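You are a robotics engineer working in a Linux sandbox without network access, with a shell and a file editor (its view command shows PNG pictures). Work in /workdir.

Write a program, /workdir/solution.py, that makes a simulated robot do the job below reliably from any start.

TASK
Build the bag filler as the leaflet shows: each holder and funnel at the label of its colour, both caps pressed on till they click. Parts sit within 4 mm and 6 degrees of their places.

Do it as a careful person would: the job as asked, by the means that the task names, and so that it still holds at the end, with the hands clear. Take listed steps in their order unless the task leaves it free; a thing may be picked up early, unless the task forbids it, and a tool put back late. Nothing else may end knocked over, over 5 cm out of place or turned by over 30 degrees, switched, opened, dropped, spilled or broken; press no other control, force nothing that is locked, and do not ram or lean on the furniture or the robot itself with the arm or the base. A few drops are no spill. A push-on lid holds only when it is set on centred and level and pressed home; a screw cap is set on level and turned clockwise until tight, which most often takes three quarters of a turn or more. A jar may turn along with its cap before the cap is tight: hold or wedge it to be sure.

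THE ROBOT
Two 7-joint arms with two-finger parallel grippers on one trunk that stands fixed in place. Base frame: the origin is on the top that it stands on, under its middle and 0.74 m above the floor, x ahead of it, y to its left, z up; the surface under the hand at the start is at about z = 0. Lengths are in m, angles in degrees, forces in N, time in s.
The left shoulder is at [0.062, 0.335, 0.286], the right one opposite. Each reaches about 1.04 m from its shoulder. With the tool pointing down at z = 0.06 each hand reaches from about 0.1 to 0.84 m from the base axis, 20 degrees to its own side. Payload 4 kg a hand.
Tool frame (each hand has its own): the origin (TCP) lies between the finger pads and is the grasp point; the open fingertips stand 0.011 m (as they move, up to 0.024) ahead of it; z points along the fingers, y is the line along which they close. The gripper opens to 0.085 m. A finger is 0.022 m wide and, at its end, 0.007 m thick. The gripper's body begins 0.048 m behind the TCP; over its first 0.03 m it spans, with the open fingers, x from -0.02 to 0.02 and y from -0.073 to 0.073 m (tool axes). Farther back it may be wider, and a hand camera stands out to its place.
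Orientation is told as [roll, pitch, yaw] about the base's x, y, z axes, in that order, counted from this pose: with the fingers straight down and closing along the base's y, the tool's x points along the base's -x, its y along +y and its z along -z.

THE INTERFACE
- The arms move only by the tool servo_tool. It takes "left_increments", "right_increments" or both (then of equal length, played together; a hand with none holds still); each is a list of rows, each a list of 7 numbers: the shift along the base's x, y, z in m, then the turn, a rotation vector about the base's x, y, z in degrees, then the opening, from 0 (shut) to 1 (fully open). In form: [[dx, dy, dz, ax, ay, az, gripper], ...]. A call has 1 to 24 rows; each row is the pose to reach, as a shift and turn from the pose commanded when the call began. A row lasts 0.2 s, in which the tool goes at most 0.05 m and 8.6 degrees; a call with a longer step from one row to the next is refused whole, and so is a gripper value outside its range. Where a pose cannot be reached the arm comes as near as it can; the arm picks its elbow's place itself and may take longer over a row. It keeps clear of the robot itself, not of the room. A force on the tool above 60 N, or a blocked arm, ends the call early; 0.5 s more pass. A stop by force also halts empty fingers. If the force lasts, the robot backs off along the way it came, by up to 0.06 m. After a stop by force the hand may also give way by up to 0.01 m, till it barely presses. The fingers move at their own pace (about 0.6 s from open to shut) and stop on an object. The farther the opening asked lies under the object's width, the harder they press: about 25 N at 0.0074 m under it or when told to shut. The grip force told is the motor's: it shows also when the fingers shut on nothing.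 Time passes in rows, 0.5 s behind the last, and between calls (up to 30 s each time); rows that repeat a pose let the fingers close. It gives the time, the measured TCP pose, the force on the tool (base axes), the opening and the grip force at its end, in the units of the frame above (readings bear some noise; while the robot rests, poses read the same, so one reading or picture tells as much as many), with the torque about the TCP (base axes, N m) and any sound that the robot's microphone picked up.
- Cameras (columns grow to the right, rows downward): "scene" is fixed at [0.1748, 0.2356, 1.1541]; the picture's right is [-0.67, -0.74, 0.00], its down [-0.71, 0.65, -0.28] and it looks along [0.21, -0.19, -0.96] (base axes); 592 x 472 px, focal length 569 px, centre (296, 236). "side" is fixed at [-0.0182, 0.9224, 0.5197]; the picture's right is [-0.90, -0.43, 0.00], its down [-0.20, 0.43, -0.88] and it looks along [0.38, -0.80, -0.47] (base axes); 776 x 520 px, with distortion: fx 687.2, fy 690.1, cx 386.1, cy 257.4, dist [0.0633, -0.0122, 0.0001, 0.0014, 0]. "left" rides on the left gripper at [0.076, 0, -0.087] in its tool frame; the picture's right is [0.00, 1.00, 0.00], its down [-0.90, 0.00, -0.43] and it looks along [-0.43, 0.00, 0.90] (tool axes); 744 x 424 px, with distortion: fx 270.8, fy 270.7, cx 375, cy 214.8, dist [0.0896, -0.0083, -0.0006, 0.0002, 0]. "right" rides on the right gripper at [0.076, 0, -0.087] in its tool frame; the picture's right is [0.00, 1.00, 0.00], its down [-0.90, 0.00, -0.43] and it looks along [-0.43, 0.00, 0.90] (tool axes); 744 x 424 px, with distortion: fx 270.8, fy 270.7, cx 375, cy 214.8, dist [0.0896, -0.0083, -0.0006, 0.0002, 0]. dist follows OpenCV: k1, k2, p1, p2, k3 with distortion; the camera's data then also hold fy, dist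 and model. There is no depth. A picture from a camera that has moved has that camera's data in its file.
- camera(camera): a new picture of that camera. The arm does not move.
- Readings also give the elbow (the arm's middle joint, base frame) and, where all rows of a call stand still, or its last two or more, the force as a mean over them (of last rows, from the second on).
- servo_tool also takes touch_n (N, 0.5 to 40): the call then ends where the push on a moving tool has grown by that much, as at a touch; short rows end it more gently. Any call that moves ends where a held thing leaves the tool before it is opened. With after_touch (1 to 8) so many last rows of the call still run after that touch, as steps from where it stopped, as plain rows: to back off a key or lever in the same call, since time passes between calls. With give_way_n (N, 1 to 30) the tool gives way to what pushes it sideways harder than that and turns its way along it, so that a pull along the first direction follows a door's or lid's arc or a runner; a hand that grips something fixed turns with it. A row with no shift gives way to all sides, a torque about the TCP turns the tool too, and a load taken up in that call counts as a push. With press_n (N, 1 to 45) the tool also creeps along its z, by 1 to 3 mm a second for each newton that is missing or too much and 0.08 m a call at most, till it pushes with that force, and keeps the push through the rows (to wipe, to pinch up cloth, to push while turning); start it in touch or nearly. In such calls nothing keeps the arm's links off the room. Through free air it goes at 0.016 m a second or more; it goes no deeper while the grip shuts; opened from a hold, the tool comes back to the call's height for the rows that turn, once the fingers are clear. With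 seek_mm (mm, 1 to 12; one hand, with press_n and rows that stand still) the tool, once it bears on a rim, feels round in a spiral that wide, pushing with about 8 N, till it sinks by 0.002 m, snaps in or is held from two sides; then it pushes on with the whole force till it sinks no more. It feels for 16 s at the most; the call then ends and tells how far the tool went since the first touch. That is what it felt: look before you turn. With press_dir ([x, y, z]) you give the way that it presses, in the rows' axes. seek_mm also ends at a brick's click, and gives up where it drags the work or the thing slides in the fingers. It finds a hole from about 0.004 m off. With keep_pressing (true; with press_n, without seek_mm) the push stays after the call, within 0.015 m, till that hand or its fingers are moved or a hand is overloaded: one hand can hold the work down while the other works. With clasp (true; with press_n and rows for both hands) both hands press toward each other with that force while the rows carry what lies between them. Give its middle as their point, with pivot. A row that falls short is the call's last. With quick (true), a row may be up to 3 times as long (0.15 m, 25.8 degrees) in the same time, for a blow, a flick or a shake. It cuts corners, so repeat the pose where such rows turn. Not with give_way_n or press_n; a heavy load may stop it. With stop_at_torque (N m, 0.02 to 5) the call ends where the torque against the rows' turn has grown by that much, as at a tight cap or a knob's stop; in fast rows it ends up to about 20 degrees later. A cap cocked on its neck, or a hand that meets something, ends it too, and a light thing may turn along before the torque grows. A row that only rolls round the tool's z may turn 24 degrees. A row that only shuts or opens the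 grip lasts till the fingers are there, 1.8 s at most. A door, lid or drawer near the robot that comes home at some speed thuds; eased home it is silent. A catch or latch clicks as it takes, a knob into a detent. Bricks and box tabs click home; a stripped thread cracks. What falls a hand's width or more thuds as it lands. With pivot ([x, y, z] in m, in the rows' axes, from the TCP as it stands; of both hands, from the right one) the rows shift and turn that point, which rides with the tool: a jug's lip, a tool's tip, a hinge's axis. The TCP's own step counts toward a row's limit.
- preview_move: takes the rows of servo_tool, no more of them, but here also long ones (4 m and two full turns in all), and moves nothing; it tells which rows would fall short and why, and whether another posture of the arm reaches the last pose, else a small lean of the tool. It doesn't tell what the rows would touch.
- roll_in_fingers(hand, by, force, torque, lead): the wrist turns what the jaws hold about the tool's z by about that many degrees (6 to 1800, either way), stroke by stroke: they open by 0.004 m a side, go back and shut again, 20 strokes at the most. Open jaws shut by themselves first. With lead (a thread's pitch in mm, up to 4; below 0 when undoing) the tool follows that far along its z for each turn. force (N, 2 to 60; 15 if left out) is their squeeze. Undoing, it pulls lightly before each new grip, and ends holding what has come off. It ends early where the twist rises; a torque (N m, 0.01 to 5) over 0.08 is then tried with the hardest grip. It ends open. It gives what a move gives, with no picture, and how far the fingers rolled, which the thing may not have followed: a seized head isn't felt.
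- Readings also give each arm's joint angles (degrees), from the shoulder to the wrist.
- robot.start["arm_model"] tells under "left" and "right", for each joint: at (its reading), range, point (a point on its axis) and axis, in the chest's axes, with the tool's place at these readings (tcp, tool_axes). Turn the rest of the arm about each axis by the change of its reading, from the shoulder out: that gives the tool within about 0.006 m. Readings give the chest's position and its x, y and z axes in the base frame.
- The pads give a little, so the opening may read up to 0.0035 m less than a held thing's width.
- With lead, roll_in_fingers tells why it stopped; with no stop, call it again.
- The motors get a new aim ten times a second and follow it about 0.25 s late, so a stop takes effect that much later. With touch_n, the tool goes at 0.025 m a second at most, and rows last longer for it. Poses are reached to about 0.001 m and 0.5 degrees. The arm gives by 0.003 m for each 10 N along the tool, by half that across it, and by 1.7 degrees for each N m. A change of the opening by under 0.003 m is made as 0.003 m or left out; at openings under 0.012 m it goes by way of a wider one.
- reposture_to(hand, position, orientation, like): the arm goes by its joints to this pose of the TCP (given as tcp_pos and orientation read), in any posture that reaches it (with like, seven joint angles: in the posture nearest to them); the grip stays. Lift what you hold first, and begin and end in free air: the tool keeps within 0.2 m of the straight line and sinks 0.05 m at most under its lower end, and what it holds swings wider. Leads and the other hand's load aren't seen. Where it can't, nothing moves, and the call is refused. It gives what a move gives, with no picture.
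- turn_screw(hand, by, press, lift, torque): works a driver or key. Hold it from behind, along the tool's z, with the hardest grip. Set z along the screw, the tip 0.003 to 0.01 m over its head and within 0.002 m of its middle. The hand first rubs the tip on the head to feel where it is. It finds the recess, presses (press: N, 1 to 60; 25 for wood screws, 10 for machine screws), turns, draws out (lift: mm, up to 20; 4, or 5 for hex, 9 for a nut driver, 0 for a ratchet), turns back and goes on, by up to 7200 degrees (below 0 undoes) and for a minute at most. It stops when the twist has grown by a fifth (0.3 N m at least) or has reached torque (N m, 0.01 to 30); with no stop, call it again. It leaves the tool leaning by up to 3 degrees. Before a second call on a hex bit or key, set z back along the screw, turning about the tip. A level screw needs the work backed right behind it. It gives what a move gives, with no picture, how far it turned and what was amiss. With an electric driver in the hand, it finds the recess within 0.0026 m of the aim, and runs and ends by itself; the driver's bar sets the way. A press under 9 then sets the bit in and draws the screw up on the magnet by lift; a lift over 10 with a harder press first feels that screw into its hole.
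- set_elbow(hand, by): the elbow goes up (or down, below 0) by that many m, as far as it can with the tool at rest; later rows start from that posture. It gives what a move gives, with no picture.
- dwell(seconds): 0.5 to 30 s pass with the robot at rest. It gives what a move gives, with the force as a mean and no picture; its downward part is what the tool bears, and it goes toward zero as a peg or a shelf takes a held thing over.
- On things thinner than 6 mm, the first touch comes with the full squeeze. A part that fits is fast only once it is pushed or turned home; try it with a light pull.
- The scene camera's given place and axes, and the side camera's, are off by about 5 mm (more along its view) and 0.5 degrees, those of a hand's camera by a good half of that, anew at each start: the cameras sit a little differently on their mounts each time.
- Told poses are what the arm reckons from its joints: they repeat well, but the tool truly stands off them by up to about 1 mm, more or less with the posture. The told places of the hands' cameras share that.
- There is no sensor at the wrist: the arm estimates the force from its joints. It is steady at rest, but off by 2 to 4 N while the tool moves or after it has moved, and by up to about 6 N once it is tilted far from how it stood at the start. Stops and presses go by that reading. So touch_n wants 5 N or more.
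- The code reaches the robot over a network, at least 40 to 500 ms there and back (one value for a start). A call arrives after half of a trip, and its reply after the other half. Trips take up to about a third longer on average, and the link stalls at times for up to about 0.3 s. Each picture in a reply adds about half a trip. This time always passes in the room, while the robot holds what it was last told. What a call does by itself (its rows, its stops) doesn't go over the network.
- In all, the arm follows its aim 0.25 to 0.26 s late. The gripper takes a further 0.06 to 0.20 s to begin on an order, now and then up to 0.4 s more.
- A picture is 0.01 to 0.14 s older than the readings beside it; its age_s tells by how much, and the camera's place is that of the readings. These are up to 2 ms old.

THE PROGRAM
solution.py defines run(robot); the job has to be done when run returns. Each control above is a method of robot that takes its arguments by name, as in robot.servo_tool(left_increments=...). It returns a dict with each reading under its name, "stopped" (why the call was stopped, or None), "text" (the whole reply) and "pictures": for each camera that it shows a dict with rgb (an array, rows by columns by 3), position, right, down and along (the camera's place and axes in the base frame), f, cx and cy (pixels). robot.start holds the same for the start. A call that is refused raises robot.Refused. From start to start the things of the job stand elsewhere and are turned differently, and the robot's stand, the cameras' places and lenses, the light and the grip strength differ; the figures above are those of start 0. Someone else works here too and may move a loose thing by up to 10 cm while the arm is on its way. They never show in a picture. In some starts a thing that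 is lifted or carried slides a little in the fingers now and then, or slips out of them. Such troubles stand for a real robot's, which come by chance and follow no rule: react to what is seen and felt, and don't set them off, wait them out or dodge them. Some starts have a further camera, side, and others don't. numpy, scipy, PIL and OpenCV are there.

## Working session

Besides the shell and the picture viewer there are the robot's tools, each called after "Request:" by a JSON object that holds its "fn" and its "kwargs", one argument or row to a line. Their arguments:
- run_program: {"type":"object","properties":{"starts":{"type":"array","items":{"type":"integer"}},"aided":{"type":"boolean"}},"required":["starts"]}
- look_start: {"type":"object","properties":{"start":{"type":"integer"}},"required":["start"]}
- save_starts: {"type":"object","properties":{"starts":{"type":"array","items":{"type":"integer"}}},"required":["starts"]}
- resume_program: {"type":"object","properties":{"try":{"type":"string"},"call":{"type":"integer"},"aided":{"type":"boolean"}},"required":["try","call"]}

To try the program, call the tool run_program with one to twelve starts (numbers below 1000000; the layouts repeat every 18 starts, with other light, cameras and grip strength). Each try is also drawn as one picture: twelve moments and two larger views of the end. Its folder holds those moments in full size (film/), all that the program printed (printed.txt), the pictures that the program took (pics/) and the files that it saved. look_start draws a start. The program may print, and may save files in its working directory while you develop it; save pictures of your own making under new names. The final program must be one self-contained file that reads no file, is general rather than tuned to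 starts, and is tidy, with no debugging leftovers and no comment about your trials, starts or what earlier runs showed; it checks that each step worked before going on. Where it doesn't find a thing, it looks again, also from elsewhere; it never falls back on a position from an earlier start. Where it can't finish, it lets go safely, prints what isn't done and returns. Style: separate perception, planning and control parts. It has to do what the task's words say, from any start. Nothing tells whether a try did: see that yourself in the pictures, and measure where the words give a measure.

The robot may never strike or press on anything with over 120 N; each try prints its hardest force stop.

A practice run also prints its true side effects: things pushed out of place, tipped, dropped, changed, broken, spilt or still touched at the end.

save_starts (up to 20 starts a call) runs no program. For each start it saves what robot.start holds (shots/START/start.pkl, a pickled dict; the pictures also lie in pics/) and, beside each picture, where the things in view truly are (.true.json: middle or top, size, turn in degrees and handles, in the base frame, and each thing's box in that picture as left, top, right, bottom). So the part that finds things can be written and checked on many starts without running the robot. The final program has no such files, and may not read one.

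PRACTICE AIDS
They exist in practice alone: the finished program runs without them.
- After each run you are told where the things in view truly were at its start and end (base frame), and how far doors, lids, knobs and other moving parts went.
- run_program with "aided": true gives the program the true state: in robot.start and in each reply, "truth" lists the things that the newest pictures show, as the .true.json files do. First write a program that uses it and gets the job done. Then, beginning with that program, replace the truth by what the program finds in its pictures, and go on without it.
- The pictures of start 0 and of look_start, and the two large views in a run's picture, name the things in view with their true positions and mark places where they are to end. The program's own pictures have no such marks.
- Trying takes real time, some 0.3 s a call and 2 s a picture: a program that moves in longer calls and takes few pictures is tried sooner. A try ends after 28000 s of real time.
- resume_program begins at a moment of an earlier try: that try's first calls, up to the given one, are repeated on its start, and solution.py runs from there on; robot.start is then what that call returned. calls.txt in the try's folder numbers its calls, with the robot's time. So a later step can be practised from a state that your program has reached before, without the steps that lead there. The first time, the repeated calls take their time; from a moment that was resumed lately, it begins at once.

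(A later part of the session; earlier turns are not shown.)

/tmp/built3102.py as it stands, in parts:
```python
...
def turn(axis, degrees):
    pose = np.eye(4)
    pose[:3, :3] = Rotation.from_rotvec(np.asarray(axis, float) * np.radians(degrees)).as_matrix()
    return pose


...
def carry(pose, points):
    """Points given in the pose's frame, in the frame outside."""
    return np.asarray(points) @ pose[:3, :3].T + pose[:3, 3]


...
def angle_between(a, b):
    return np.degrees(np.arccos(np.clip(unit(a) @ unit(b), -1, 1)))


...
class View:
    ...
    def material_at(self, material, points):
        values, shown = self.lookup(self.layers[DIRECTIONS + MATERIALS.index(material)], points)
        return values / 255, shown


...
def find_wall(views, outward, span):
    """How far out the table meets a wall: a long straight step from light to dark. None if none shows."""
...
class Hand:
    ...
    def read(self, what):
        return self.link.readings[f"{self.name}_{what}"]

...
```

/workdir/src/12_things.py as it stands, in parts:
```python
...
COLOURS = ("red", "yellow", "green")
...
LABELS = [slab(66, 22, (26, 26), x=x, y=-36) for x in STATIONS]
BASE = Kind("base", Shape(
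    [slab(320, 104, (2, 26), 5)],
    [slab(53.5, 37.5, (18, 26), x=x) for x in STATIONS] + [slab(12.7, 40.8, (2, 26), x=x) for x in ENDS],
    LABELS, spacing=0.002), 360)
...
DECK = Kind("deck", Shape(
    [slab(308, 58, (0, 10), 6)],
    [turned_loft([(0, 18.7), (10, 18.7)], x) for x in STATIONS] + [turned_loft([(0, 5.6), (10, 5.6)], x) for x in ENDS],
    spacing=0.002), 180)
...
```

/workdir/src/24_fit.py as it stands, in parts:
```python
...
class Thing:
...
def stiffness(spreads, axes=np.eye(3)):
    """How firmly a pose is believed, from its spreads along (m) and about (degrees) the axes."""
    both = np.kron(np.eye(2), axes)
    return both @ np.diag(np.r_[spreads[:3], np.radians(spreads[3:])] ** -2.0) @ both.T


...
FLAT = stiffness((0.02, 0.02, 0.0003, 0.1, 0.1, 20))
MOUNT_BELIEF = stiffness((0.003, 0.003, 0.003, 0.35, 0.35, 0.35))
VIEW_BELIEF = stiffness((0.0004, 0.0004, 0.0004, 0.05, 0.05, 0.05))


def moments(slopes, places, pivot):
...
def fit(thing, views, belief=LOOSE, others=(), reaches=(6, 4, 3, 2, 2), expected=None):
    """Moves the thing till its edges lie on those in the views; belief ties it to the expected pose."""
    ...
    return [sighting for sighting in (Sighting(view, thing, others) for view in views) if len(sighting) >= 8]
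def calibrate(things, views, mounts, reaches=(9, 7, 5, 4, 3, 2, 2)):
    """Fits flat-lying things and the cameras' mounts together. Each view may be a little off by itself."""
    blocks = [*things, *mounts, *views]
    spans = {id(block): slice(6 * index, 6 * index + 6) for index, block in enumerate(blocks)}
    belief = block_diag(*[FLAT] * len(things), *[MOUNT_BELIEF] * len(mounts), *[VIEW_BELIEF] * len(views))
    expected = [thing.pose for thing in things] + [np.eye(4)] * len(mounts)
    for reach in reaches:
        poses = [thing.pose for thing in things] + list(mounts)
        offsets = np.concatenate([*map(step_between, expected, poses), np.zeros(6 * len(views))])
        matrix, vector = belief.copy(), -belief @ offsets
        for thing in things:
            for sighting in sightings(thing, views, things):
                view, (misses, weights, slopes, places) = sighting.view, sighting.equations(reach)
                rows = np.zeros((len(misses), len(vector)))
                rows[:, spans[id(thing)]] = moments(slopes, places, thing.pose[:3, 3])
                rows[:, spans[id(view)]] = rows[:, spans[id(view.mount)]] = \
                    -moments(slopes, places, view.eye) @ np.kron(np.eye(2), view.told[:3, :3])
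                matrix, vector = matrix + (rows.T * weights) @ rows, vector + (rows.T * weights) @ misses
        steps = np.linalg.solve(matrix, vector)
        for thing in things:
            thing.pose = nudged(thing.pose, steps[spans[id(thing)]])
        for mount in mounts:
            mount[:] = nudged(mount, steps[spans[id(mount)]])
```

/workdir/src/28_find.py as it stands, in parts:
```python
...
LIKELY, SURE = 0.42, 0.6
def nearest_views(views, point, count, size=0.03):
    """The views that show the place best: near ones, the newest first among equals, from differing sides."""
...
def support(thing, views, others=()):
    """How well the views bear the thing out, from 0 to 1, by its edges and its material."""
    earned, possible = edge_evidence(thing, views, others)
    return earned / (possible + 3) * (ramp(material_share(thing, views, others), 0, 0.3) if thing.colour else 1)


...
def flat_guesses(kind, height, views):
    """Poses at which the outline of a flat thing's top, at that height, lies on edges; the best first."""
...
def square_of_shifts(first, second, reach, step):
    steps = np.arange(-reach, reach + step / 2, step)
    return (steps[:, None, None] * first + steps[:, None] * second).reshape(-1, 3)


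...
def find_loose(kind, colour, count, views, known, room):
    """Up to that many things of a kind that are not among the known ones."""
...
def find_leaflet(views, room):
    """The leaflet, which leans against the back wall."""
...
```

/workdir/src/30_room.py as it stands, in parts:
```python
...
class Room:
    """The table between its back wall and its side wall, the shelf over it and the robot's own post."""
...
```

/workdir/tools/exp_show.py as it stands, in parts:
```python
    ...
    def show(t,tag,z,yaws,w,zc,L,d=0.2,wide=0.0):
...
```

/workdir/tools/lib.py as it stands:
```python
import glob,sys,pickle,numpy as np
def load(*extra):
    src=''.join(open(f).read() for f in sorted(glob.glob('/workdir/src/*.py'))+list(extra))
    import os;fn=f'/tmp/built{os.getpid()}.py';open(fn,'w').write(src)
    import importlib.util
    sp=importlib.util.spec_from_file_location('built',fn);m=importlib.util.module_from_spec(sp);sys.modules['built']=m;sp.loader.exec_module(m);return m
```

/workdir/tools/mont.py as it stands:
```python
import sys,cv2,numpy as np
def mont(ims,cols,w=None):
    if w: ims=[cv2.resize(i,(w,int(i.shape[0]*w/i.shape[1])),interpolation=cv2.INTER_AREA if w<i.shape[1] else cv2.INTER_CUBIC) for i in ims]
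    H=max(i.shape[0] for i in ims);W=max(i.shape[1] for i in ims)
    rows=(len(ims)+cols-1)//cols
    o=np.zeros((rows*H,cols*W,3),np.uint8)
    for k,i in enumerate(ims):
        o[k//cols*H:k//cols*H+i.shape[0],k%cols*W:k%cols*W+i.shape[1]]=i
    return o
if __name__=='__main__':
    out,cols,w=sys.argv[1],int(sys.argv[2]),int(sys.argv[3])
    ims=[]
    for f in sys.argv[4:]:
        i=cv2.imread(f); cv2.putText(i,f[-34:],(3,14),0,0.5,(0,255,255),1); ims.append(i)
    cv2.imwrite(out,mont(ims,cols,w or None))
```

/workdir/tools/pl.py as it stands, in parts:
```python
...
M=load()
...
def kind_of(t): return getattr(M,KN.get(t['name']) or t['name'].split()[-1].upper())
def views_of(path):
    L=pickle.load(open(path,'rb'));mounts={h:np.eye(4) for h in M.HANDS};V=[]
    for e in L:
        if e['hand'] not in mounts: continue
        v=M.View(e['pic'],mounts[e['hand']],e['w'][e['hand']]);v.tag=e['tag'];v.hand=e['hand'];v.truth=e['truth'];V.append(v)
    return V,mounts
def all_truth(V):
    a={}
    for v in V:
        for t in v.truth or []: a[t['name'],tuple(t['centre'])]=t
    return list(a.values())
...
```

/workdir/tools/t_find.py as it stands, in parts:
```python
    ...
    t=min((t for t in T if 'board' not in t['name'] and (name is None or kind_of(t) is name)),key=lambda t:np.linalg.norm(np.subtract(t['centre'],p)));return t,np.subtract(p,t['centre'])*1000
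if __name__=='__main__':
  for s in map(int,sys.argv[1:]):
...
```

Request:
{"fn": "run_program", "kwargs": {
  "starts": [1,3,4,6,8,9,11,13,14,15,16,17],
  "aided": true
}}

```text
start 1: the program ran to its end; ended at 121 s after 63 calls; force stops 0; side effects: none; picture: runs/010_start1/film.png
truly, at the start (base frame, m): filler base middle [0.284, 0.156, 0.013], turned 34.0 degrees; upright middle [0.385, 0.581, 0.078], turned -83.0 degrees; upright middle [0.393, 0.506, 0.078], turned -83.0 degrees; funnel deck middle [0.336, 0.394, 0.021], turned 7.0 degrees; red bag holder middle [0.193, -0.261, 0.034], turned -113.0 degrees; red funnel middle [0.432, -0.172, 0.05], turned -90.0 degrees; stopper middle [0.415, -0.237, 0.047], turned -36.0 degrees; yellow bag holder middle [0.264, -0.046, 0.034], turned 25.0 degrees; yellow funnel middle [0.321, -0.305, 0.05], turned 42.0 degrees; stopper middle [0.491, -0.322, 0.039], turned -127.0 degrees; green bag holder middle [0.218, -0.157, 0.034], turned -47.0 degrees; green funnel middle [0.439, -0.044, 0.05], turned 126.0 degrees; stopper middle [0.497, -0.122, 0.047], turned -148.0 degrees; locking cap middle [0.224, 0.598, 0.018], turned -47.0 degrees; locking cap middle [0.191, 0.516, 0.018], turned 112.0 degrees; filler leaflet middle [0.621, 0.153, 0.133], turned -91.0 degrees
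truly, at the end (base frame, m): filler base middle [0.284, 0.156, 0.013], turned 34.0 degrees; upright middle [0.385, 0.581, 0.078], turned -83.0 degrees; upright middle [0.393, 0.506, 0.078], turned -83.0 degrees; funnel deck middle [0.336, 0.394, 0.021], turned 7.0 degrees; red bag holder middle [0.193, -0.261, 0.034], turned -113.0 degrees; red funnel middle [0.432, -0.172, 0.05], turned -90.0 degrees; stopper middle [0.415, -0.237, 0.047], turned -36.0 degrees; yellow bag holder middle [0.264, -0.046, 0.034], turned 25.0 degrees; yellow funnel middle [0.321, -0.305, 0.05], turned 42.0 degrees; stopper middle [0.491, -0.322, 0.039], turned -127.0 degrees; green bag holder middle [0.218, -0.157, 0.034], turned -47.0 degrees; green funnel middle [0.439, -0.044, 0.05], turned 126.0 degrees; stopper middle [0.497, -0.122, 0.047], turned -148.0 degrees; locking cap middle [0.224, 0.598, 0.018], turned -47.0 degrees; locking cap middle [0.191, 0.516, 0.018], turned 112.0 degrees; filler frame board middle [0.326, 0.479, 0.011], turned -83.0 degrees

start 3: the program ran to its end; ended at 136 s after 70 calls; force stops 0; side effects: none; picture: runs/010_start3/film.png
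truly, at the start (base frame, m): filler base middle [0.288, 0.03, 0.013], turned -172.0 degrees; upright middle [0.377, 0.477, 0.078], turned -85.0 degrees; upright middle [0.384, 0.403, 0.078], turned -85.0 degrees; funnel deck middle [0.324, 0.292, 0.021], turned 5.0 degrees; red bag holder middle [0.191, -0.335, 0.034], turned 23.0 degrees; red funnel middle [0.486, -0.236, 0.05], turned -126.0 degrees; stopper middle [0.272, -0.152, 0.047], turned -3.0 degrees; yellow bag holder middle [0.212, -0.167, 0.034], turned -86.0 degrees; yellow funnel middle [0.48, -0.34, 0.05], turned -12.0 degrees; stopper middle [0.405, -0.319, 0.047], turned -114.0 degrees; green bag holder middle [0.231, -0.24, 0.034], turned 76.0 degrees; green funnel middle [0.368, -0.153, 0.05], turned 108.0 degrees; stopper middle [0.218, -0.464, 0.013], turned 37.0 degrees; locking cap middle [0.208, 0.491, 0.018], turned -160.0 degrees; locking cap middle [0.19, 0.406, 0.018], turned -13.0 degrees; filler leaflet middle [0.612, 0.086, 0.133], turned -89.0 degrees
truly, at the end (base frame, m): filler base middle [0.288, 0.03, 0.013], turned -172.0 degrees; upright middle [0.377, 0.477, 0.078], turned -85.0 degrees; upright middle [0.384, 0.403, 0.078], turned -85.0 degrees; funnel deck middle [0.324, 0.292, 0.021], turned 5.0 degrees; red bag holder middle [0.191, -0.335, 0.034], turned 23.0 degrees; red funnel middle [0.486, -0.236, 0.05], turned -126.0 degrees; stopper middle [0.272, -0.152, 0.047], turned -3.0 degrees; yellow bag holder middle [0.212, -0.167, 0.034], turned -86.0 degrees; yellow funnel middle [0.48, -0.34, 0.05], turned -12.0 degrees; stopper middle [0.405, -0.319, 0.047], turned -114.0 degrees; green bag holder middle [0.231, -0.24, 0.034], turned 76.0 degrees; green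 funnel middle [0.368, -0.153, 0.05], turned 108.0 degrees; stopper middle [0.218, -0.464, 0.013], turned 37.0 degrees; locking cap middle [0.208, 0.491, 0.018], turned -160.0 degrees; locking cap middle [0.19, 0.406, 0.018], turned -13.0 degrees; funnel board middle [0.327, -0.248, 0.012], turned -86.0 degrees

start 4: the program ran to its end; ended at 129 s after 66 calls; force stops 0; side effects: none; picture: runs/010_start4/film.png
truly, at the start (base frame, m): filler base middle [0.297, 0.222, 0.013], turned 34.0 degrees; upright middle [0.406, 0.673, 0.078], turned -91.0 degrees; upright middle [0.405, 0.598, 0.078], turned -91.0 degrees; funnel deck middle [0.333, 0.494, 0.021], turned -1.0 degrees; red bag holder middle [0.251, -0.277, 0.032], turned 17.0 degrees; red funnel middle [0.445, -0.13, 0.05], turned -90.0 degrees; stopper middle [0.377, -0.198, 0.047], turned 37.0 degrees; yellow bag holder middle [0.215, -0.058, 0.034], turned 163.0 degrees; yellow funnel middle [0.455, -0.26, 0.05], turned 4.0 degrees; stopper middle [0.114, -0.136, 0.013], turned 97.0 degrees; green bag holder middle [0.288, -0.148, 0.034], turned 54.0 degrees; green funnel middle [0.417, -0.045, 0.05], turned -113.0 degrees; stopper middle [0.526, -0.095, 0.039], turned -8.0 degrees; locking cap middle [0.316, 0.621, 0.018], turned -173.0 degrees; locking cap middle [0.328, 0.563, 0.018], turned -136.0 degrees; funnel board middle [0.35, -0.13, 0.012], turned -90.0 degrees
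truly, at the end (base frame, m): filler base middle [0.297, 0.222, 0.013], turned 34.0 degrees; upright middle [0.406, 0.673, 0.078], turned -91.0 degrees; upright middle [0.405, 0.598, 0.078], turned -91.0 degrees; funnel deck middle [0.333, 0.494, 0.021], turned -1.0 degrees; red bag holder middle [0.251, -0.277, 0.032], turned 17.0 degrees; red funnel middle [0.445, -0.13, 0.05], turned -90.0 degrees; stopper middle [0.377, -0.198, 0.047], turned 37.0 degrees; yellow bag holder middle [0.215, -0.058, 0.034], turned 163.0 degrees; yellow funnel middle [0.455, -0.26, 0.05], turned 4.0 degrees; stopper middle [0.114, -0.136, 0.013], turned 97.0 degrees; green bag holder middle [0.288, -0.148, 0.034], turned 54.0 degrees; green funnel middle [0.417, -0.045, 0.05], turned -113.0 degrees; stopper middle [0.526, -0.095, 0.039], turned -8.0 degrees; locking cap middle [0.316, 0.621, 0.018], turned -173.0 degrees; locking cap middle [0.328, 0.563, 0.018], turned -136.0 degrees; filler frame board middle [0.335, 0.579, 0.011], turned -91.0 degrees

start 6: the program ran to its end; ended at 154 s after 63 calls; force stops 0; side effects: none; picture: runs/010_start6/film.png
truly, at the start (base frame, m): filler base middle [0.29, 0.108, 0.013], turned -89.0 degrees; upright middle [0.393, 0.573, 0.078], turned -85.0 degrees; upright middle [0.4, 0.498, 0.078], turned -85.0 degrees; funnel deck middle [0.34, 0.387, 0.021], turned 5.0 degrees; red bag holder middle [0.174, -0.362, 0.031], turned 14.0 degrees; red funnel middle [0.468, -0.242, 0.05], turned -172.0 degrees; stopper middle [0.301, -0.159, 0.047], turned 156.0 degrees; yellow bag holder middle [0.233, -0.128, 0.034], turned -147.0 degrees; yellow funnel middle [0.31, -0.356, 0.05], turned -80.0 degrees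; stopper middle [0.322, -0.288, 0.047], turned -75.0 degrees; green bag holder middle [0.177, -0.258, 0.032], turned -129.0 degrees; green funnel middle [0.451, -0.099, 0.05], turned 0.0 degrees; stopper middle [0.384, -0.153, 0.047], turned 179.0 degrees; locking cap middle [0.32, 0.546, 0.018], turned 41.0 degrees; locking cap middle [0.373, 0.457, 0.018], turned -95.0 degrees; filler leaflet middle [0.62, 0.1, 0.133], turned -90.0 degrees
truly, at the end (base frame, m): filler base middle [0.29, 0.108, 0.013], turned -89.0 degrees; upright middle [0.393, 0.573, 0.078], turned -85.0 degrees; upright middle [0.4, 0.498, 0.078], turned -85.0 degrees; funnel deck middle [0.34, 0.387, 0.021], turned 5.0 degrees; red bag holder middle [0.174, -0.362, 0.031], turned 14.0 degrees; red funnel middle [0.468, -0.242, 0.05], turned -172.0 degrees; stopper middle [0.301, -0.159, 0.047], turned 156.0 degrees; yellow bag holder middle [0.233, -0.128, 0.034], turned -147.0 degrees; yellow funnel middle [0.31, -0.356, 0.05], turned -80.0 degrees; stopper middle [0.322, -0.288, 0.047], turned -75.0 degrees; green bag holder middle [0.177, -0.258, 0.032], turned -129.0 degrees; green funnel middle [0.451, -0.099, 0.05], turned 0.0 degrees; stopper middle [0.384, -0.153, 0.047], turned 179.0 degrees; locking cap middle [0.32, 0.546, 0.018], turned 41.0 degrees; locking cap middle [0.373, 0.457, 0.018], turned -95.0 degrees; filler frame board middle [0.332, 0.472, 0.011], turned -85.0 degrees

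start 8: the program ran to its end; ended at 140 s after 67 calls; force stops 0; side effects: none; picture: runs/010_start8/film.png
truly, at the start (base frame, m): filler base middle [0.321, 0.104, 0.013], turned -23.0 degrees; upright middle [0.511, 0.514, 0.078], turned -93.0 degrees; upright middle [0.507, 0.439, 0.078], turned -93.0 degrees; funnel deck middle [0.431, 0.338, 0.021], turned -3.0 degrees; red bag holder middle [0.239, -0.373, 0.034], turned -112.0 degrees; red funnel middle [0.437, -0.253, 0.05], turned -124.0 degrees; stopper middle [0.248, -0.31, 0.047], turned -177.0 degrees; yellow bag holder middle [0.222, -0.203, 0.034], turned 12.0 degrees; yellow funnel middle [0.411, -0.413, 0.05], turned -30.0 degrees; stopper middle [0.336, -0.312, 0.047], turned 32.0 degrees; green bag holder middle [0.2, -0.302, 0.034], turned -86.0 degrees; green funnel middle [0.332, -0.212, 0.05], turned 18.0 degrees; stopper middle [0.323, -0.4, 0.047], turned 20.0 degrees; locking cap middle [0.232, 0.427, 0.01], turned -43.0 degrees; locking cap middle [0.387, 0.456, 0.018], turned 26.0 degrees; filler leaflet middle [0.62, 0.05, 0.133], turned -90.0 degrees
truly, at the end (base frame, m): filler base middle [0.321, 0.104, 0.013], turned -23.0 degrees; upright middle [0.511, 0.514, 0.078], turned -93.0 degrees; upright middle [0.507, 0.439, 0.078], turned -93.0 degrees; funnel deck middle [0.431, 0.338, 0.021], turned -3.0 degrees; red bag holder middle [0.239, -0.373, 0.034], turned -112.0 degrees; red funnel middle [0.437, -0.253, 0.05], turned -124.0 degrees; stopper middle [0.248, -0.31, 0.047], turned -177.0 degrees; yellow bag holder middle [0.222, -0.203, 0.034], turned 12.0 degrees; yellow funnel middle [0.411, -0.413, 0.05], turned -30.0 degrees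; stopper middle [0.336, -0.312, 0.047], turned 32.0 degrees; green bag holder middle [0.2, -0.302, 0.034], turned -86.0 degrees; green funnel middle [0.332, -0.212, 0.05], turned 18.0 degrees; stopper middle [0.323, -0.4, 0.047], turned 20.0 degrees; locking cap middle [0.232, 0.427, 0.01], turned -43.0 degrees; locking cap middle [0.387, 0.456, 0.018], turned 26.0 degrees; funnel board middle [0.31, -0.295, 0.012], turned -86.0 degrees

start 9: the program ran to its end; ended at 140 s after 64 calls; force stops 0; side effects: none; picture: runs/010_start9/film.png
truly, at the start (base frame, m): filler base middle [0.317, 0.277, 0.013], turned 6.0 degrees; upright middle [0.391, 0.616, 0.078], turned -103.0 degrees; upright middle [0.374, 0.543, 0.078], turned -103.0 degrees; funnel deck middle [0.282, 0.457, 0.021], turned -13.0 degrees; red bag holder middle [0.248, -0.183, 0.034], turned -97.0 degrees; red funnel middle [0.412, -0.068, 0.05], turned 22.0 degrees; stopper middle [0.183, -0.178, 0.047], turned 162.0 degrees; yellow bag holder middle [0.236, 0.028, 0.034], turned -92.0 degrees; yellow funnel middle [0.48, -0.191, 0.05], turned -150.0 degrees; stopper middle [0.277, -0.082, 0.047], turned 58.0 degrees; green bag holder middle [0.201, -0.079, 0.034], turned 43.0 degrees; green funnel middle [0.471, 0.054, 0.05], turned -103.0 degrees; stopper middle [0.301, -0.145, 0.047], turned -178.0 degrees; locking cap middle [0.233, 0.679, 0.018], turned 177.0 degrees; locking cap middle [0.262, 0.559, 0.018], turned -137.0 degrees; filler leaflet middle [0.621, 0.251, 0.133], turned -89.0 degrees
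truly, at the end (base frame, m): filler base middle [0.317, 0.277, 0.013], turned 6.0 degrees; upright middle [0.391, 0.616, 0.078], turned -103.0 degrees; upright middle [0.374, 0.543, 0.078], turned -103.0 degrees; funnel deck middle [0.282, 0.457, 0.021], turned -13.0 degrees; red bag holder middle [0.248, -0.183, 0.034], turned -97.0 degrees; red funnel middle [0.412, -0.068, 0.05], turned 22.0 degrees; stopper middle [0.183, -0.178, 0.047], turned 162.0 degrees; yellow bag holder middle [0.236, 0.028, 0.034], turned -92.0 degrees; yellow funnel middle [0.48, -0.191, 0.05], turned -150.0 degrees; stopper middle [0.277, -0.082, 0.047], turned 58.0 degrees; green bag holder middle [0.201, -0.079, 0.034], turned 43.0 degrees; green funnel middle [0.471, 0.054, 0.05], turned -103.0 degrees; stopper middle [0.301, -0.145, 0.047], turned -178.0 degrees; locking cap middle [0.233, 0.679, 0.018], turned 177.0 degrees; locking cap middle [0.262, 0.559, 0.018], turned -137.0 degrees; filler frame board middle [0.301, 0.54, 0.011], turned -103.0 degrees
no park left

start 11: the program ran to its end; ended at 154 s after 72 calls; force stops 0; side effects: none; picture: runs/010_start11/film.png
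truly, at the start (base frame, m): filler base middle [0.362, 0.049, 0.013], turned -93.0 degrees; upright middle [0.379, 0.496, 0.078], turned -83.0 degrees; upright middle [0.389, 0.422, 0.078], turned -83.0 degrees; funnel deck middle [0.333, 0.309, 0.021], turned 7.0 degrees; red bag holder middle [0.24, -0.368, 0.034], turned -90.0 degrees; red funnel middle [0.445, -0.28, 0.05], turned -90.0 degrees; stopper middle [0.378, -0.386, 0.047], turned -131.0 degrees; yellow bag holder middle [0.2, -0.166, 0.034], turned 35.0 degrees; yellow funnel middle [0.496, -0.372, 0.05], turned 3.0 degrees; stopper middle [0.124, -0.385, 0.013], turned -85.0 degrees; green bag holder middle [0.207, -0.287, 0.034], turned -5.0 degrees; green funnel middle [0.324, -0.244, 0.05], turned -41.0 degrees; stopper middle [0.292, -0.368, 0.047], turned 135.0 degrees; locking cap middle [0.31, 0.524, 0.018], turned 10.0 degrees; locking cap middle [0.224, 0.458, 0.018], turned -143.0 degrees; filler leaflet middle [0.62, 0.05, 0.133], turned -90.0 degrees
truly, at the end (base frame, m): filler base middle [0.362, 0.049, 0.013], turned -93.0 degrees; upright middle [0.379, 0.496, 0.078], turned -83.0 degrees; upright middle [0.389, 0.422, 0.078], turned -83.0 degrees; funnel deck middle [0.333, 0.309, 0.021], turned 7.0 degrees; red bag holder middle [0.24, -0.368, 0.034], turned -90.0 degrees; red funnel middle [0.445, -0.28, 0.05], turned -90.0 degrees; stopper middle [0.378, -0.386, 0.047], turned -131.0 degrees; yellow bag holder middle [0.2, -0.166, 0.034], turned 35.0 degrees; yellow funnel middle [0.496, -0.372, 0.05], turned 3.0 degrees; stopper middle [0.124, -0.385, 0.013], turned -85.0 degrees; green bag holder middle [0.207, -0.287, 0.034], turned -5.0 degrees; green funnel middle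 [0.324, -0.244, 0.05], turned -41.0 degrees; stopper middle [0.292, -0.368, 0.047], turned 135.0 degrees; locking cap middle [0.31, 0.524, 0.018], turned 10.0 degrees; locking cap middle [0.224, 0.458, 0.018], turned -143.0 degrees; funnel board middle [0.35, -0.28, 0.012], turned -90.0 degrees

start 13: the program ran to its end; ended at 197 s after 105 calls; force stops 0; side effects: none; picture: runs/010_start13/film.png
truly, at the start (base frame, m): filler base middle [0.285, 0.113, 0.013], turned 178.0 degrees; upright middle [0.361, 0.539, 0.078], turned -91.0 degrees; upright middle [0.359, 0.464, 0.078], turned -91.0 degrees; funnel deck middle [0.287, 0.36, 0.021], turned -1.0 degrees; red bag holder middle [0.157, -0.382, 0.032], turned 144.0 degrees; red funnel middle [0.484, -0.224, 0.023], turned 149.0 degrees; stopper middle [0.28, -0.176, 0.047], turned -33.0 degrees; yellow bag holder middle [0.156, -0.13, 0.034], turned 148.0 degrees; yellow funnel middle [0.35, -0.332, 0.05], turned 155.0 degrees; stopper middle [0.256, -0.267, 0.047], turned 94.0 degrees; green bag holder middle [0.134, -0.254, 0.034], turned 18.0 degrees; green funnel middle [0.376, -0.145, 0.05], turned -89.0 degrees; stopper middle [0.226, -0.345, 0.047], turned -25.0 degrees; locking cap middle [0.132, 0.56, 0.018], turned 113.0 degrees; locking cap middle [0.188, 0.419, 0.018], turned 179.0 degrees; filler leaflet middle [0.57, 0.1, 0.133], turned -90.0 degrees
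truly, at the end (base frame, m): filler base middle [0.285, 0.113, 0.013], turned 178.0 degrees; upright middle [0.361, 0.539, 0.078], turned -91.0 degrees; upright middle [0.359, 0.464, 0.078], turned -91.0 degrees; funnel deck middle [0.287, 0.36, 0.021], turned -1.0 degrees; red bag holder middle [0.157, -0.382, 0.032], turned 144.0 degrees; red funnel middle [0.484, -0.224, 0.023], turned 149.0 degrees; stopper middle [0.28, -0.176, 0.047], turned -33.0 degrees; yellow bag holder middle [0.156, -0.13, 0.034], turned 148.0 degrees; yellow funnel middle [0.35, -0.332, 0.05], turned 155.0 degrees; stopper middle [0.256, -0.267, 0.047], turned 94.0 degrees; green bag holder middle [0.134, -0.254, 0.034], turned 18.0 degrees; green funnel middle [0.376, -0.145, 0.05], turned -89.0 degrees; stopper middle [0.226, -0.345, 0.047], turned -25.0 degrees; locking cap middle [0.132, 0.56, 0.018], turned 113.0 degrees; locking cap middle [0.188, 0.419, 0.018], turned 179.0 degrees; filler frame board middle [0.289, 0.445, 0.011], turned -91.0 degrees

start 14: the program ran to its end; ended at 169 s after 81 calls; force stops 0; side effects: none; picture: runs/010_start14/film.png
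truly, at the start (base frame, m): filler base middle [0.324, 0.136, 0.013], turned 14.0 degrees; upright middle [0.39, 0.581, 0.078], turned -84.0 degrees; upright middle [0.397, 0.506, 0.078], turned -84.0 degrees; funnel deck middle [0.338, 0.395, 0.021], turned 6.0 degrees; red bag holder middle [0.197, -0.319, 0.034], turned 130.0 degrees; red funnel middle [0.445, -0.21, 0.05], turned -90.0 degrees; stopper middle [0.265, -0.308, 0.047], turned -113.0 degrees; yellow bag holder middle [0.229, -0.085, 0.034], turned 38.0 degrees; yellow funnel middle [0.383, -0.287, 0.05], turned 171.0 degrees; stopper middle [0.589, -0.189, 0.013], turned -54.0 degrees; green bag holder middle [0.221, -0.228, 0.034], turned -123.0 degrees; green funnel middle [0.445, -0.122, 0.05], turned -90.0 degrees; stopper middle [0.296, -0.186, 0.047], turned -42.0 degrees; locking cap middle [0.202, 0.579, 0.018], turned 109.0 degrees; locking cap middle [0.328, 0.526, 0.018], turned 158.0 degrees; filler leaflet middle [0.623, 0.172, 0.133], turned -89.0 degrees
truly, at the end (base frame, m): filler base middle [0.324, 0.136, 0.013], turned 14.0 degrees; upright middle [0.39, 0.581, 0.078], turned -84.0 degrees; upright middle [0.397, 0.506, 0.078], turned -84.0 degrees; funnel deck middle [0.338, 0.395, 0.021], turned 6.0 degrees; red bag holder middle [0.197, -0.319, 0.034], turned 130.0 degrees; red funnel middle [0.445, -0.21, 0.05], turned -90.0 degrees; stopper middle [0.265, -0.308, 0.047], turned -113.0 degrees; yellow bag holder middle [0.229, -0.085, 0.034], turned 38.0 degrees; yellow funnel middle [0.383, -0.287, 0.05], turned 171.0 degrees; stopper middle [0.589, -0.189, 0.013], turned -54.0 degrees; green bag holder middle [0.221, -0.228, 0.034], turned -123.0 degrees; green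 funnel middle [0.445, -0.122, 0.05], turned -90.0 degrees; stopper middle [0.296, -0.186, 0.047], turned -42.0 degrees; locking cap middle [0.202, 0.579, 0.018], turned 109.0 degrees; locking cap middle [0.328, 0.526, 0.018], turned 158.0 degrees; filler frame board middle [0.329, 0.479, 0.011], turned -84.0 degrees

start 15: the program ran to its end; ended at 129 s after 67 calls; force stops 0; side effects: none; picture: runs/010_start15/film.png
truly, at the start (base frame, m): filler base middle [0.412, -0.002, 0.013], turned 80.0 degrees; upright middle [0.399, 0.471, 0.078], turned -86.0 degrees; upright middle [0.404, 0.396, 0.078], turned -86.0 degrees; funnel deck middle [0.341, 0.286, 0.021], turned 4.0 degrees; red bag holder middle [0.274, -0.446, 0.034], turned 116.0 degrees; red funnel middle [0.445, -0.33, 0.05], turned -90.0 degrees; stopper middle [0.308, -0.239, 0.047], turned -168.0 degrees; yellow bag holder middle [0.24, -0.242, 0.034], turned -90.0 degrees; yellow funnel middle [0.456, -0.464, 0.05], turned -55.0 degrees; stopper middle [0.272, -0.305, 0.047], turned -60.0 degrees; green bag holder middle [0.204, -0.33, 0.034], turned 34.0 degrees; green funnel middle [0.445, -0.242, 0.05], turned -90.0 degrees; stopper middle [0.379, -0.386, 0.047], turned -120.0 degrees; locking cap middle [0.275, 0.441, 0.018], turned -124.0 degrees; locking cap middle [0.333, 0.403, 0.018], turned -82.0 degrees; filler leaflet middle [0.62, 0.0, 0.133], turned -90.0 degrees
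truly, at the end (base frame, m): filler base middle [0.412, -0.002, 0.013], turned 80.0 degrees; upright middle [0.399, 0.471, 0.078], turned -86.0 degrees; upright middle [0.404, 0.396, 0.078], turned -86.0 degrees; funnel deck middle [0.341, 0.286, 0.021], turned 4.0 degrees; red bag holder middle [0.274, -0.446, 0.034], turned 116.0 degrees; red funnel middle [0.445, -0.33, 0.05], turned -90.0 degrees; stopper middle [0.308, -0.239, 0.047], turned -168.0 degrees; yellow bag holder middle [0.24, -0.242, 0.034], turned -90.0 degrees; yellow funnel middle [0.456, -0.464, 0.05], turned -55.0 degrees; stopper middle [0.272, -0.305, 0.047], turned -60.0 degrees; green bag holder middle [0.204, -0.33, 0.034], turned 34.0 degrees; green funnel middle [0.445, -0.242, 0.05], turned -90.0 degrees; stopper middle [0.379, -0.386, 0.047], turned -120.0 degrees; locking cap middle [0.275, 0.441, 0.018], turned -124.0 degrees; locking cap middle [0.333, 0.403, 0.018], turned -82.0 degrees; funnel board middle [0.35, -0.33, 0.012], turned -90.0 degrees

start 16: the program ran to its end; ended at 134 s after 67 calls; force stops 0; side effects: none; picture: runs/010_start16/film.png
truly, at the start (base frame, m): filler base middle [0.357, 0.148, 0.013], turned -121.0 degrees; upright middle [0.402, 0.579, 0.078], turned -91.0 degrees; upright middle [0.401, 0.504, 0.078], turned -91.0 degrees; funnel deck middle [0.329, 0.401, 0.021], turned -1.0 degrees; red bag holder middle [0.259, -0.274, 0.034], turned -92.0 degrees; red funnel middle [0.357, -0.207, 0.05], turned 89.0 degrees; stopper middle [0.182, -0.321, 0.047], turned 63.0 degrees; yellow bag holder middle [0.247, -0.082, 0.034], turned -92.0 degrees; yellow funnel middle [0.437, -0.302, 0.05], turned 58.0 degrees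; stopper middle [0.28, -0.188, 0.047], turned -135.0 degrees; green bag holder middle [0.208, -0.152, 0.034], turned 83.0 degrees; green funnel middle [0.426, -0.102, 0.05], turned -88.0 degrees; stopper middle [0.36, -0.11, 0.047], turned 34.0 degrees; locking cap middle [0.258, 0.614, 0.018], turned 76.0 degrees; locking cap middle [0.325, 0.463, 0.018], turned -167.0 degrees; filler leaflet middle [0.62, 0.15, 0.133], turned -90.0 degrees
truly, at the end (base frame, m): filler base middle [0.357, 0.148, 0.013], turned -121.0 degrees; upright middle [0.402, 0.579, 0.078], turned -91.0 degrees; upright middle [0.401, 0.504, 0.078], turned -91.0 degrees; funnel deck middle [0.329, 0.401, 0.021], turned -1.0 degrees; red bag holder middle [0.259, -0.274, 0.034], turned -92.0 degrees; red funnel middle [0.357, -0.207, 0.05], turned 89.0 degrees; stopper middle [0.182, -0.321, 0.047], turned 63.0 degrees; yellow bag holder middle [0.247, -0.082, 0.034], turned -92.0 degrees; yellow funnel middle [0.437, -0.302, 0.05], turned 58.0 degrees; stopper middle [0.28, -0.188, 0.047], turned -135.0 degrees; green bag holder middle [0.208, -0.152, 0.034], turned 83.0 degrees; green funnel middle [0.426, -0.102, 0.05], turned -88.0 degrees; stopper middle [0.36, -0.11, 0.047], turned 34.0 degrees; locking cap middle [0.258, 0.614, 0.018], turned 76.0 degrees; locking cap middle [0.325, 0.463, 0.018], turned -167.0 degrees; filler frame board middle [0.33, 0.486, 0.011], turned -91.0 degrees

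start 17: the program ran to its end; ended at 161 s after 74 calls; force stops 0; side effects: none; picture: runs/010_start17/film.png
truly, at the start (base frame, m): filler base middle [0.387, 0.106, 0.013], turned -69.0 degrees; upright middle [0.42, 0.525, 0.078], turned -90.0 degrees; upright middle [0.42, 0.45, 0.078], turned -90.0 degrees; funnel deck middle [0.35, 0.345, 0.021], turned 0.0 degrees; red bag holder middle [0.21, -0.308, 0.034], turned -30.0 degrees; red funnel middle [0.55, -0.25, 0.023], turned 129.0 degrees; stopper middle [0.287, -0.232, 0.047], turned -85.0 degrees; yellow bag holder middle [0.203, -0.146, 0.034], turned -67.0 degrees; yellow funnel middle [0.502, -0.35, 0.05], turned -38.0 degrees; stopper middle [0.383, -0.297, 0.047], turned -109.0 degrees; green bag holder middle [0.24, -0.23, 0.034], turned -90.0 degrees; green funnel middle [0.466, -0.124, 0.05], turned 8.0 degrees; stopper middle [0.328, -0.379, 0.039], turned -112.0 degrees; locking cap middle [0.436, 0.562, 0.018], turned 133.0 degrees; locking cap middle [0.416, 0.491, 0.018], turned -148.0 degrees; filler leaflet middle [0.62, 0.1, 0.133], turned -90.0 degrees
truly, at the end (base frame, m): filler base middle [0.387, 0.106, 0.013], turned -69.0 degrees; upright middle [0.42, 0.525, 0.078], turned -90.0 degrees; upright middle [0.42, 0.45, 0.078], turned -90.0 degrees; funnel deck middle [0.35, 0.345, 0.021], turned 0.0 degrees; red bag holder middle [0.21, -0.308, 0.034], turned -30.0 degrees; red funnel middle [0.55, -0.25, 0.023], turned 129.0 degrees; stopper middle [0.287, -0.232, 0.047], turned -85.0 degrees; yellow bag holder middle [0.203, -0.146, 0.034], turned -67.0 degrees; yellow funnel middle [0.502, -0.35, 0.05], turned -38.0 degrees; stopper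 middle [0.383, -0.297, 0.047], turned -109.0 degrees; green bag holder middle [0.24, -0.23, 0.034], turned -90.0 degrees; green funnel middle [0.466, -0.124, 0.05], turned 8.0 degrees; stopper middle [0.328, -0.379, 0.039], turned -112.0 degrees; locking cap middle [0.436, 0.562, 0.018], turned 133.0 degrees; locking cap middle [0.416, 0.491, 0.018], turned -148.0 degrees; funnel board middle [0.35, -0.23, 0.012], turned -90.0 degrees
```

```bash
cd /workdir && python3 - <<'EOF'
p='/workdir/src/28_find.py';s=open(p).read()
s+='''

def label_colours(base, views):
    """The colours of the base's labels, in the order of its stations, and how clearly they show, from 0 to 1."""
    patch = square_of_shifts(3 * X, Y, 0.008, 0.002)
    points = carry(base.pose, [label.middle + label.rings[0, 0] * Z + patch for label in LABELS])
    shares = {}
    for colour in COLOURS:
        values, shown = np.array([view.material_at(colour, points) for view in views]).swapaxes(0, 1)
        shares[colour] = (values * shown).sum((0, 2)) / (shown.sum((0, 2)) + 1)
    return max(((np.mean([shares[colour][station] for station, colour in enumerate(order)]), order)
                for order in itertools.permutations(COLOURS)), key=itemgetter(0))


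def find_base(views):
    """The base, told from other outlines by its labels; None if it doesn't show."""
    guesses = [Thing(BASE, pose @ turn(Z, yaw)) for pose in flat_guesses(BASE, 0.026, views) for yaw in (0, 180)]
    clearness = [label_colours(guess, views)[0] for guess in guesses]
    return fit(guesses[np.argmax(clearness)], views, FLAT, reaches=WIDE) if max(clearness) > 0.3 else None


def find_deck(views, known):
    """The deck, on its risers or wherever else it lies flat; None if it doesn't show."""
    found = []
    for height in (0.026, 0.018, 0.01, 0.036):
        for pose in flat_guesses(DECK, height, views):
            deck = fit(Thing(DECK, pose), views, others=known, reaches=WIDE)
            found.append((support(deck, nearest_views(views, deck.middle, 6, 0.1), known), deck))
            if found[-1][0] > SURE:
                return deck
    score, deck = max(found, key=itemgetter(0))
    return deck if score > LIKELY else None
'''
open(p,'w').write(s)
p='/workdir/src/24_fit.py';s=open(p).read()
s=s.replace("VIEW_BELIEF = stiffness((0.0004, 0.0004, 0.0004, 0.05, 0.05, 0.05))\n","VIEW_BELIEF = stiffness((0.0004, 0.0004, 0.0004, 0.05, 0.05, 0.05))\nWIDE = (9, 7, 5, 4, 3, 2, 2)\n").replace("mounts, reaches=(9, 7, 5, 4, 3, 2, 2))","mounts, reaches=WIDE)")
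open(p,'w').write(s)
EOF
cat > tools/t_find2.py <<'EOF'
from pl import *
U=np.array([1000]*3+[57.3]*3)
def near(T,p,name=None):
    t=min((t for t in T if 'board' not in t['name'] and (name is None or kind_of(t) is name)),key=lambda t:np.linalg.norm(np.subtract(t['centre'],p)));return t,np.subtract(p,t['centre'])*1000
def data(s):
    V,mounts=views_of(sorted(glob.glob(f'runs/0[01][90]_start{s}/log.pkl'))[-1]);return V,[v for v in V if v.tag=='survey'],all_truth(V),mounts
if __name__=='__main__':
  for s in map(int,sys.argv[1:]):
    V,S,T,mounts=data(s);t0=time.time()
    lf=[t for t in T if 'leaflet' in t['name']][0]
    room=M.Room(M.find_wall(S,M.X,(0.56,0.9)),-M.find_wall(S,-M.Y,(0.42,0.95)))
    base=M.find_base(S);M.calibrate([base],[v for v in V if v.tag in('survey','base')],list(mounts.values()))
    things=[base]+[M.fit(M.Thing(k,M.flat_guesses(k,0.008,S)[0]),S,M.FLAT,[base]) for k in M.BOARDS]
    things.append(M.find_deck(S,things));things.append(M.find_leaflet(S,room))
    err=[int(min([np.linalg.norm((t.middle-u['centre'])[:2]) for u in T if kind_of(u) is t.kind]or[-.001])*1000) for t in things]
    sc,order=M.label_colours(base,S)
    print('==',s,'room',round(room.back,3),round(room.side,3),err,[round(float(M.support(t,S,things)),2) for t in things],round(sc,2),''.join(c[0] for c in order),round(time.time()-t0,1))
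    for kind,m,n in ((M.UPRIGHT,'brown',2),*[(k,c,1) for k in (M.FUNNEL,M.HOLDER) for c in M.COLOURS],(M.CAP,'black',2),(M.STOPPER,'white',3)):
        t0=time.time();F=M.find_loose(kind,m,n,S,things,room);things+=F;out=[]
        for t in F:
            u,d=near(T,t.middle,kind);tl=M.angle_between(t.pose[:3,2],M.Z);bad=np.linalg.norm(d[:2])>5 or abs(tl-u['tilt'])>4
            out.append(f"{M.support(t,M.nearest_views(S,t.middle,6),things):.2f}"[1:]+(f" BAD{np.round(d).astype(int).tolist()}t{tl:.0f}/{u['tilt']}" if bad else ''))
        print(kind.name[0]+m[0],*out,'MISSING'*(len(F)<n),end='|')
    print()
    pickle.dump(dict(room=(room.back,room.side),things=[(t.kind.name,t.pose,t.colour) for t in things],mounts=mounts),open(f'/workdir/view/scene{s}.pkl','wb'))
EOF
export OMP_NUM_THREADS=1; python3 tools/t_find2.py 0 1 2 3 4 5 6 7 8 > /tmp/o1 & python3 tools/t_find2.py 9 10 11 12 13 14 15 16 17 > /tmp/o2; wait; cat /tmp/o1 /tmp/o2
```

```text
== 0 room 0.709 -0.701 [0, 2, 0, 0, 0] [0.81, 0.44, 0.57, 0.76, 0.73] 0.9 ryg 18.0
ub .73 .70 |fr .73 |fy .78 |fg .79 |hr .60 |hy .71 |hg .65 |cb .93 .92 |sw .83 .78 .78 |
== 1 room 0.721 -0.596 [1, 2, 2, 0, 6] [0.73, 0.43, 0.43, 0.64, 0.43] 0.91 ryg 12.4
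ub .60 .52 |fr .78 |fy .75 |fg .72 |hr .74 |hy .68 |hg .66 |cb .93 .93 |sw .80 .70 .72 |
== 2 room 0.667 -0.65 [0, 1, 1, 0, 0] [0.74, 0.41, 0.46, 0.66, 0.67] 0.83 ryg 12.9
ub .63 .61 |fr .62 |fy .66 |fg .61 |hr .62 |hy .56 |hg .57 |cb .85 .78 |sw .72 .71 MISSING|
== 3 room 0.721 -0.698 [0, 1, 0, 0, 2] [0.73, 0.44, 0.53, 0.71, 0.44] 0.89 ryg 15.2
ub .65 .66 |fr .74 |fy .67 |fg .74 |hr .59 |hy .57 BAD[1, -1, 0]t89/0 |hg .63 |cb .93 .89 |sw .80 .75 .63 |
== 4 room 0.721 -0.551 [1, 2, 1, 0, 0] [0.79, 0.45, 0.47, 0.73, 0.71] 0.91 ryg 14.3
ub .61 .52 |fr .73 |fy .71 |fg .73 |hr .60 |hy .65 |hg .63 |cb .93 .92 |sw .77 .65 .62 |
== 5 room 0.721 -0.701 [0, 1, 1, 0, 1] [0.75, 0.48, 0.52, 0.67, 0.63] 0.89 ryg 16.4
ub .57 .61 |fr .73 |fy .79 |fg .74 |hr .71 |hy .71 |hg .67 |cb .94 .92 |sw .80 .79 .78 |
== 6 room 0.712 -0.65 [4, 2, 5, 5, 4] [0.63, 0.38, 0.47, 0.51, 0.66] 0.87 ryg 19.0
ub .48 BAD[-3, 5, -1]t0/0 .50 BAD[-3, 4, 0]t0/0 |fr MISSING|fy .57 |fg MISSING|hr .43 BAD[-1, -2, 1]t107/13 |hy .45 BAD[-1, 0, 0]t177/0 |hg .44 |cb .84 BAD[-4, 5, 0]t1/0 .69 BAD[-3, 4, -3]t177/0 |sw .60 .50 .58 |
== 7 room 0.67 -0.644 [1, 1, 2, 1, 10] [0.62, 0.41, 0.46, 0.57, 0.48] 0.86 ryg 31.0
ub .47 .50 |fr .70 |fy .56 |fg .50 |hr .63 |hy .55 |hg .59 |cb .90 .61 |sw .70 .68 .66 |
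== 8 room 0.718 -0.698 [0, 2, 0, 0, 1] [0.74, 0.47, 0.57, 0.77, 0.75] 0.9 ryg 12.9
ub .66 .52 |fr .72 |fy .69 |fg .71 |hr .62 |hy .59 |hg .56 |cb .94 .90 |sw .79 .79 .74 |
== 9 room 0.709 -0.491 [0, 1, 2, 0, 1] [0.74, 0.42, 0.5, 0.74, 0.47] 0.88 ryg 17.6
ub .59 .57 |fr .60 |fy .53 |fg .58 |hr .53 |hy .54 |hg .51 |cb .93 .92 |sw .74 .73 .57 |
== 10 room 0.667 -0.71 [0, 0, 0, 0, 6] [0.77, 0.46, 0.47, 0.69, 0.71] 0.93 ryg 13.4
ub .57 .47 |fr .76 |fy .76 |fg .74 |hr .65 |hy .64 |hg .67 |cb .92 .92 |sw .82 .80 .70 |
== 11 room 0.715 -0.695 [1, 1, 1, 1, 0] [0.7, 0.44, 0.4, 0.53, 0.72] 0.87 ryg 29.9
ub .49 .52 |fr .71 |fy .71 |fg .66 |hr .64 |hy .63 |hg .66 |cb .89 .81 |sw .77 .73 MISSING|
== 12 room 0.724 -0.596 [1, 2, 1, 1, 4] [0.7, 0.43, 0.56, 0.73, 0.65] 0.87 ryg 12.8
ub .66 .60 |fr .52 |fy .64 |fg .66 |hr .57 |hy .60 |hg .54 |cb .89 .86 |sw .67 .65 .63 |
== 13 room 0.673 -0.65 [0, 2, 0, 0, 10] [0.76, 0.38, 0.47, 0.72, 0.62] 0.92 ryg 13.0
ub .68 .63 |fr MISSING|fy .73 |fg .73 |hr .62 |hy .60 |hg .63 |cb .94 .93 |sw .78 .77 .75 |
== 14 room 0.718 -0.599 [0, 2, 0, 0, 2] [0.8, 0.43, 0.59, 0.74, 0.75] 0.93 ryg 13.8
ub .64 .62 |fr .70 |fy .74 |fg .74 |hr .65 |hy .66 |hg .69 |cb .93 .88 |sw .79 .77 .66 |
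== 15 room 0.718 -0.758 [0, 2, 0, 0, 3] [0.76, 0.47, 0.55, 0.73, 0.64] 0.92 ryg 10.0
ub .64 .58 |fr .70 |fy .72 |fg .72 |hr .64 |hy .70 |hg .62 |cb .94 .93 |sw .80 .77 .79 |
== 16 room 0.724 -0.599 [0, 2, 2, 0, 3] [0.76, 0.4, 0.4, 0.75, 0.62] 0.92 ryg 10.6
ub .65 .48 |fr .50 |fy .43 |fg .57 |hr .55 |hy .57 |hg .67 BAD[-1, -1, 1]t178/0 |cb .92 .90 |sw .73 .74 .60 |Traceback (most recent call last):
  File "/workdir/tools/t_find2.py", line 15, in <module>
    err=[int(min([np.linalg.norm((t.middle-u['centre'])[:2]) for u in T if kind_of(u) is t.kind]or[-.001])*1000) for t in things]
                                                                                         ^^^^^^
AttributeError: 'NoneType' object has no attribute 'kind'
```

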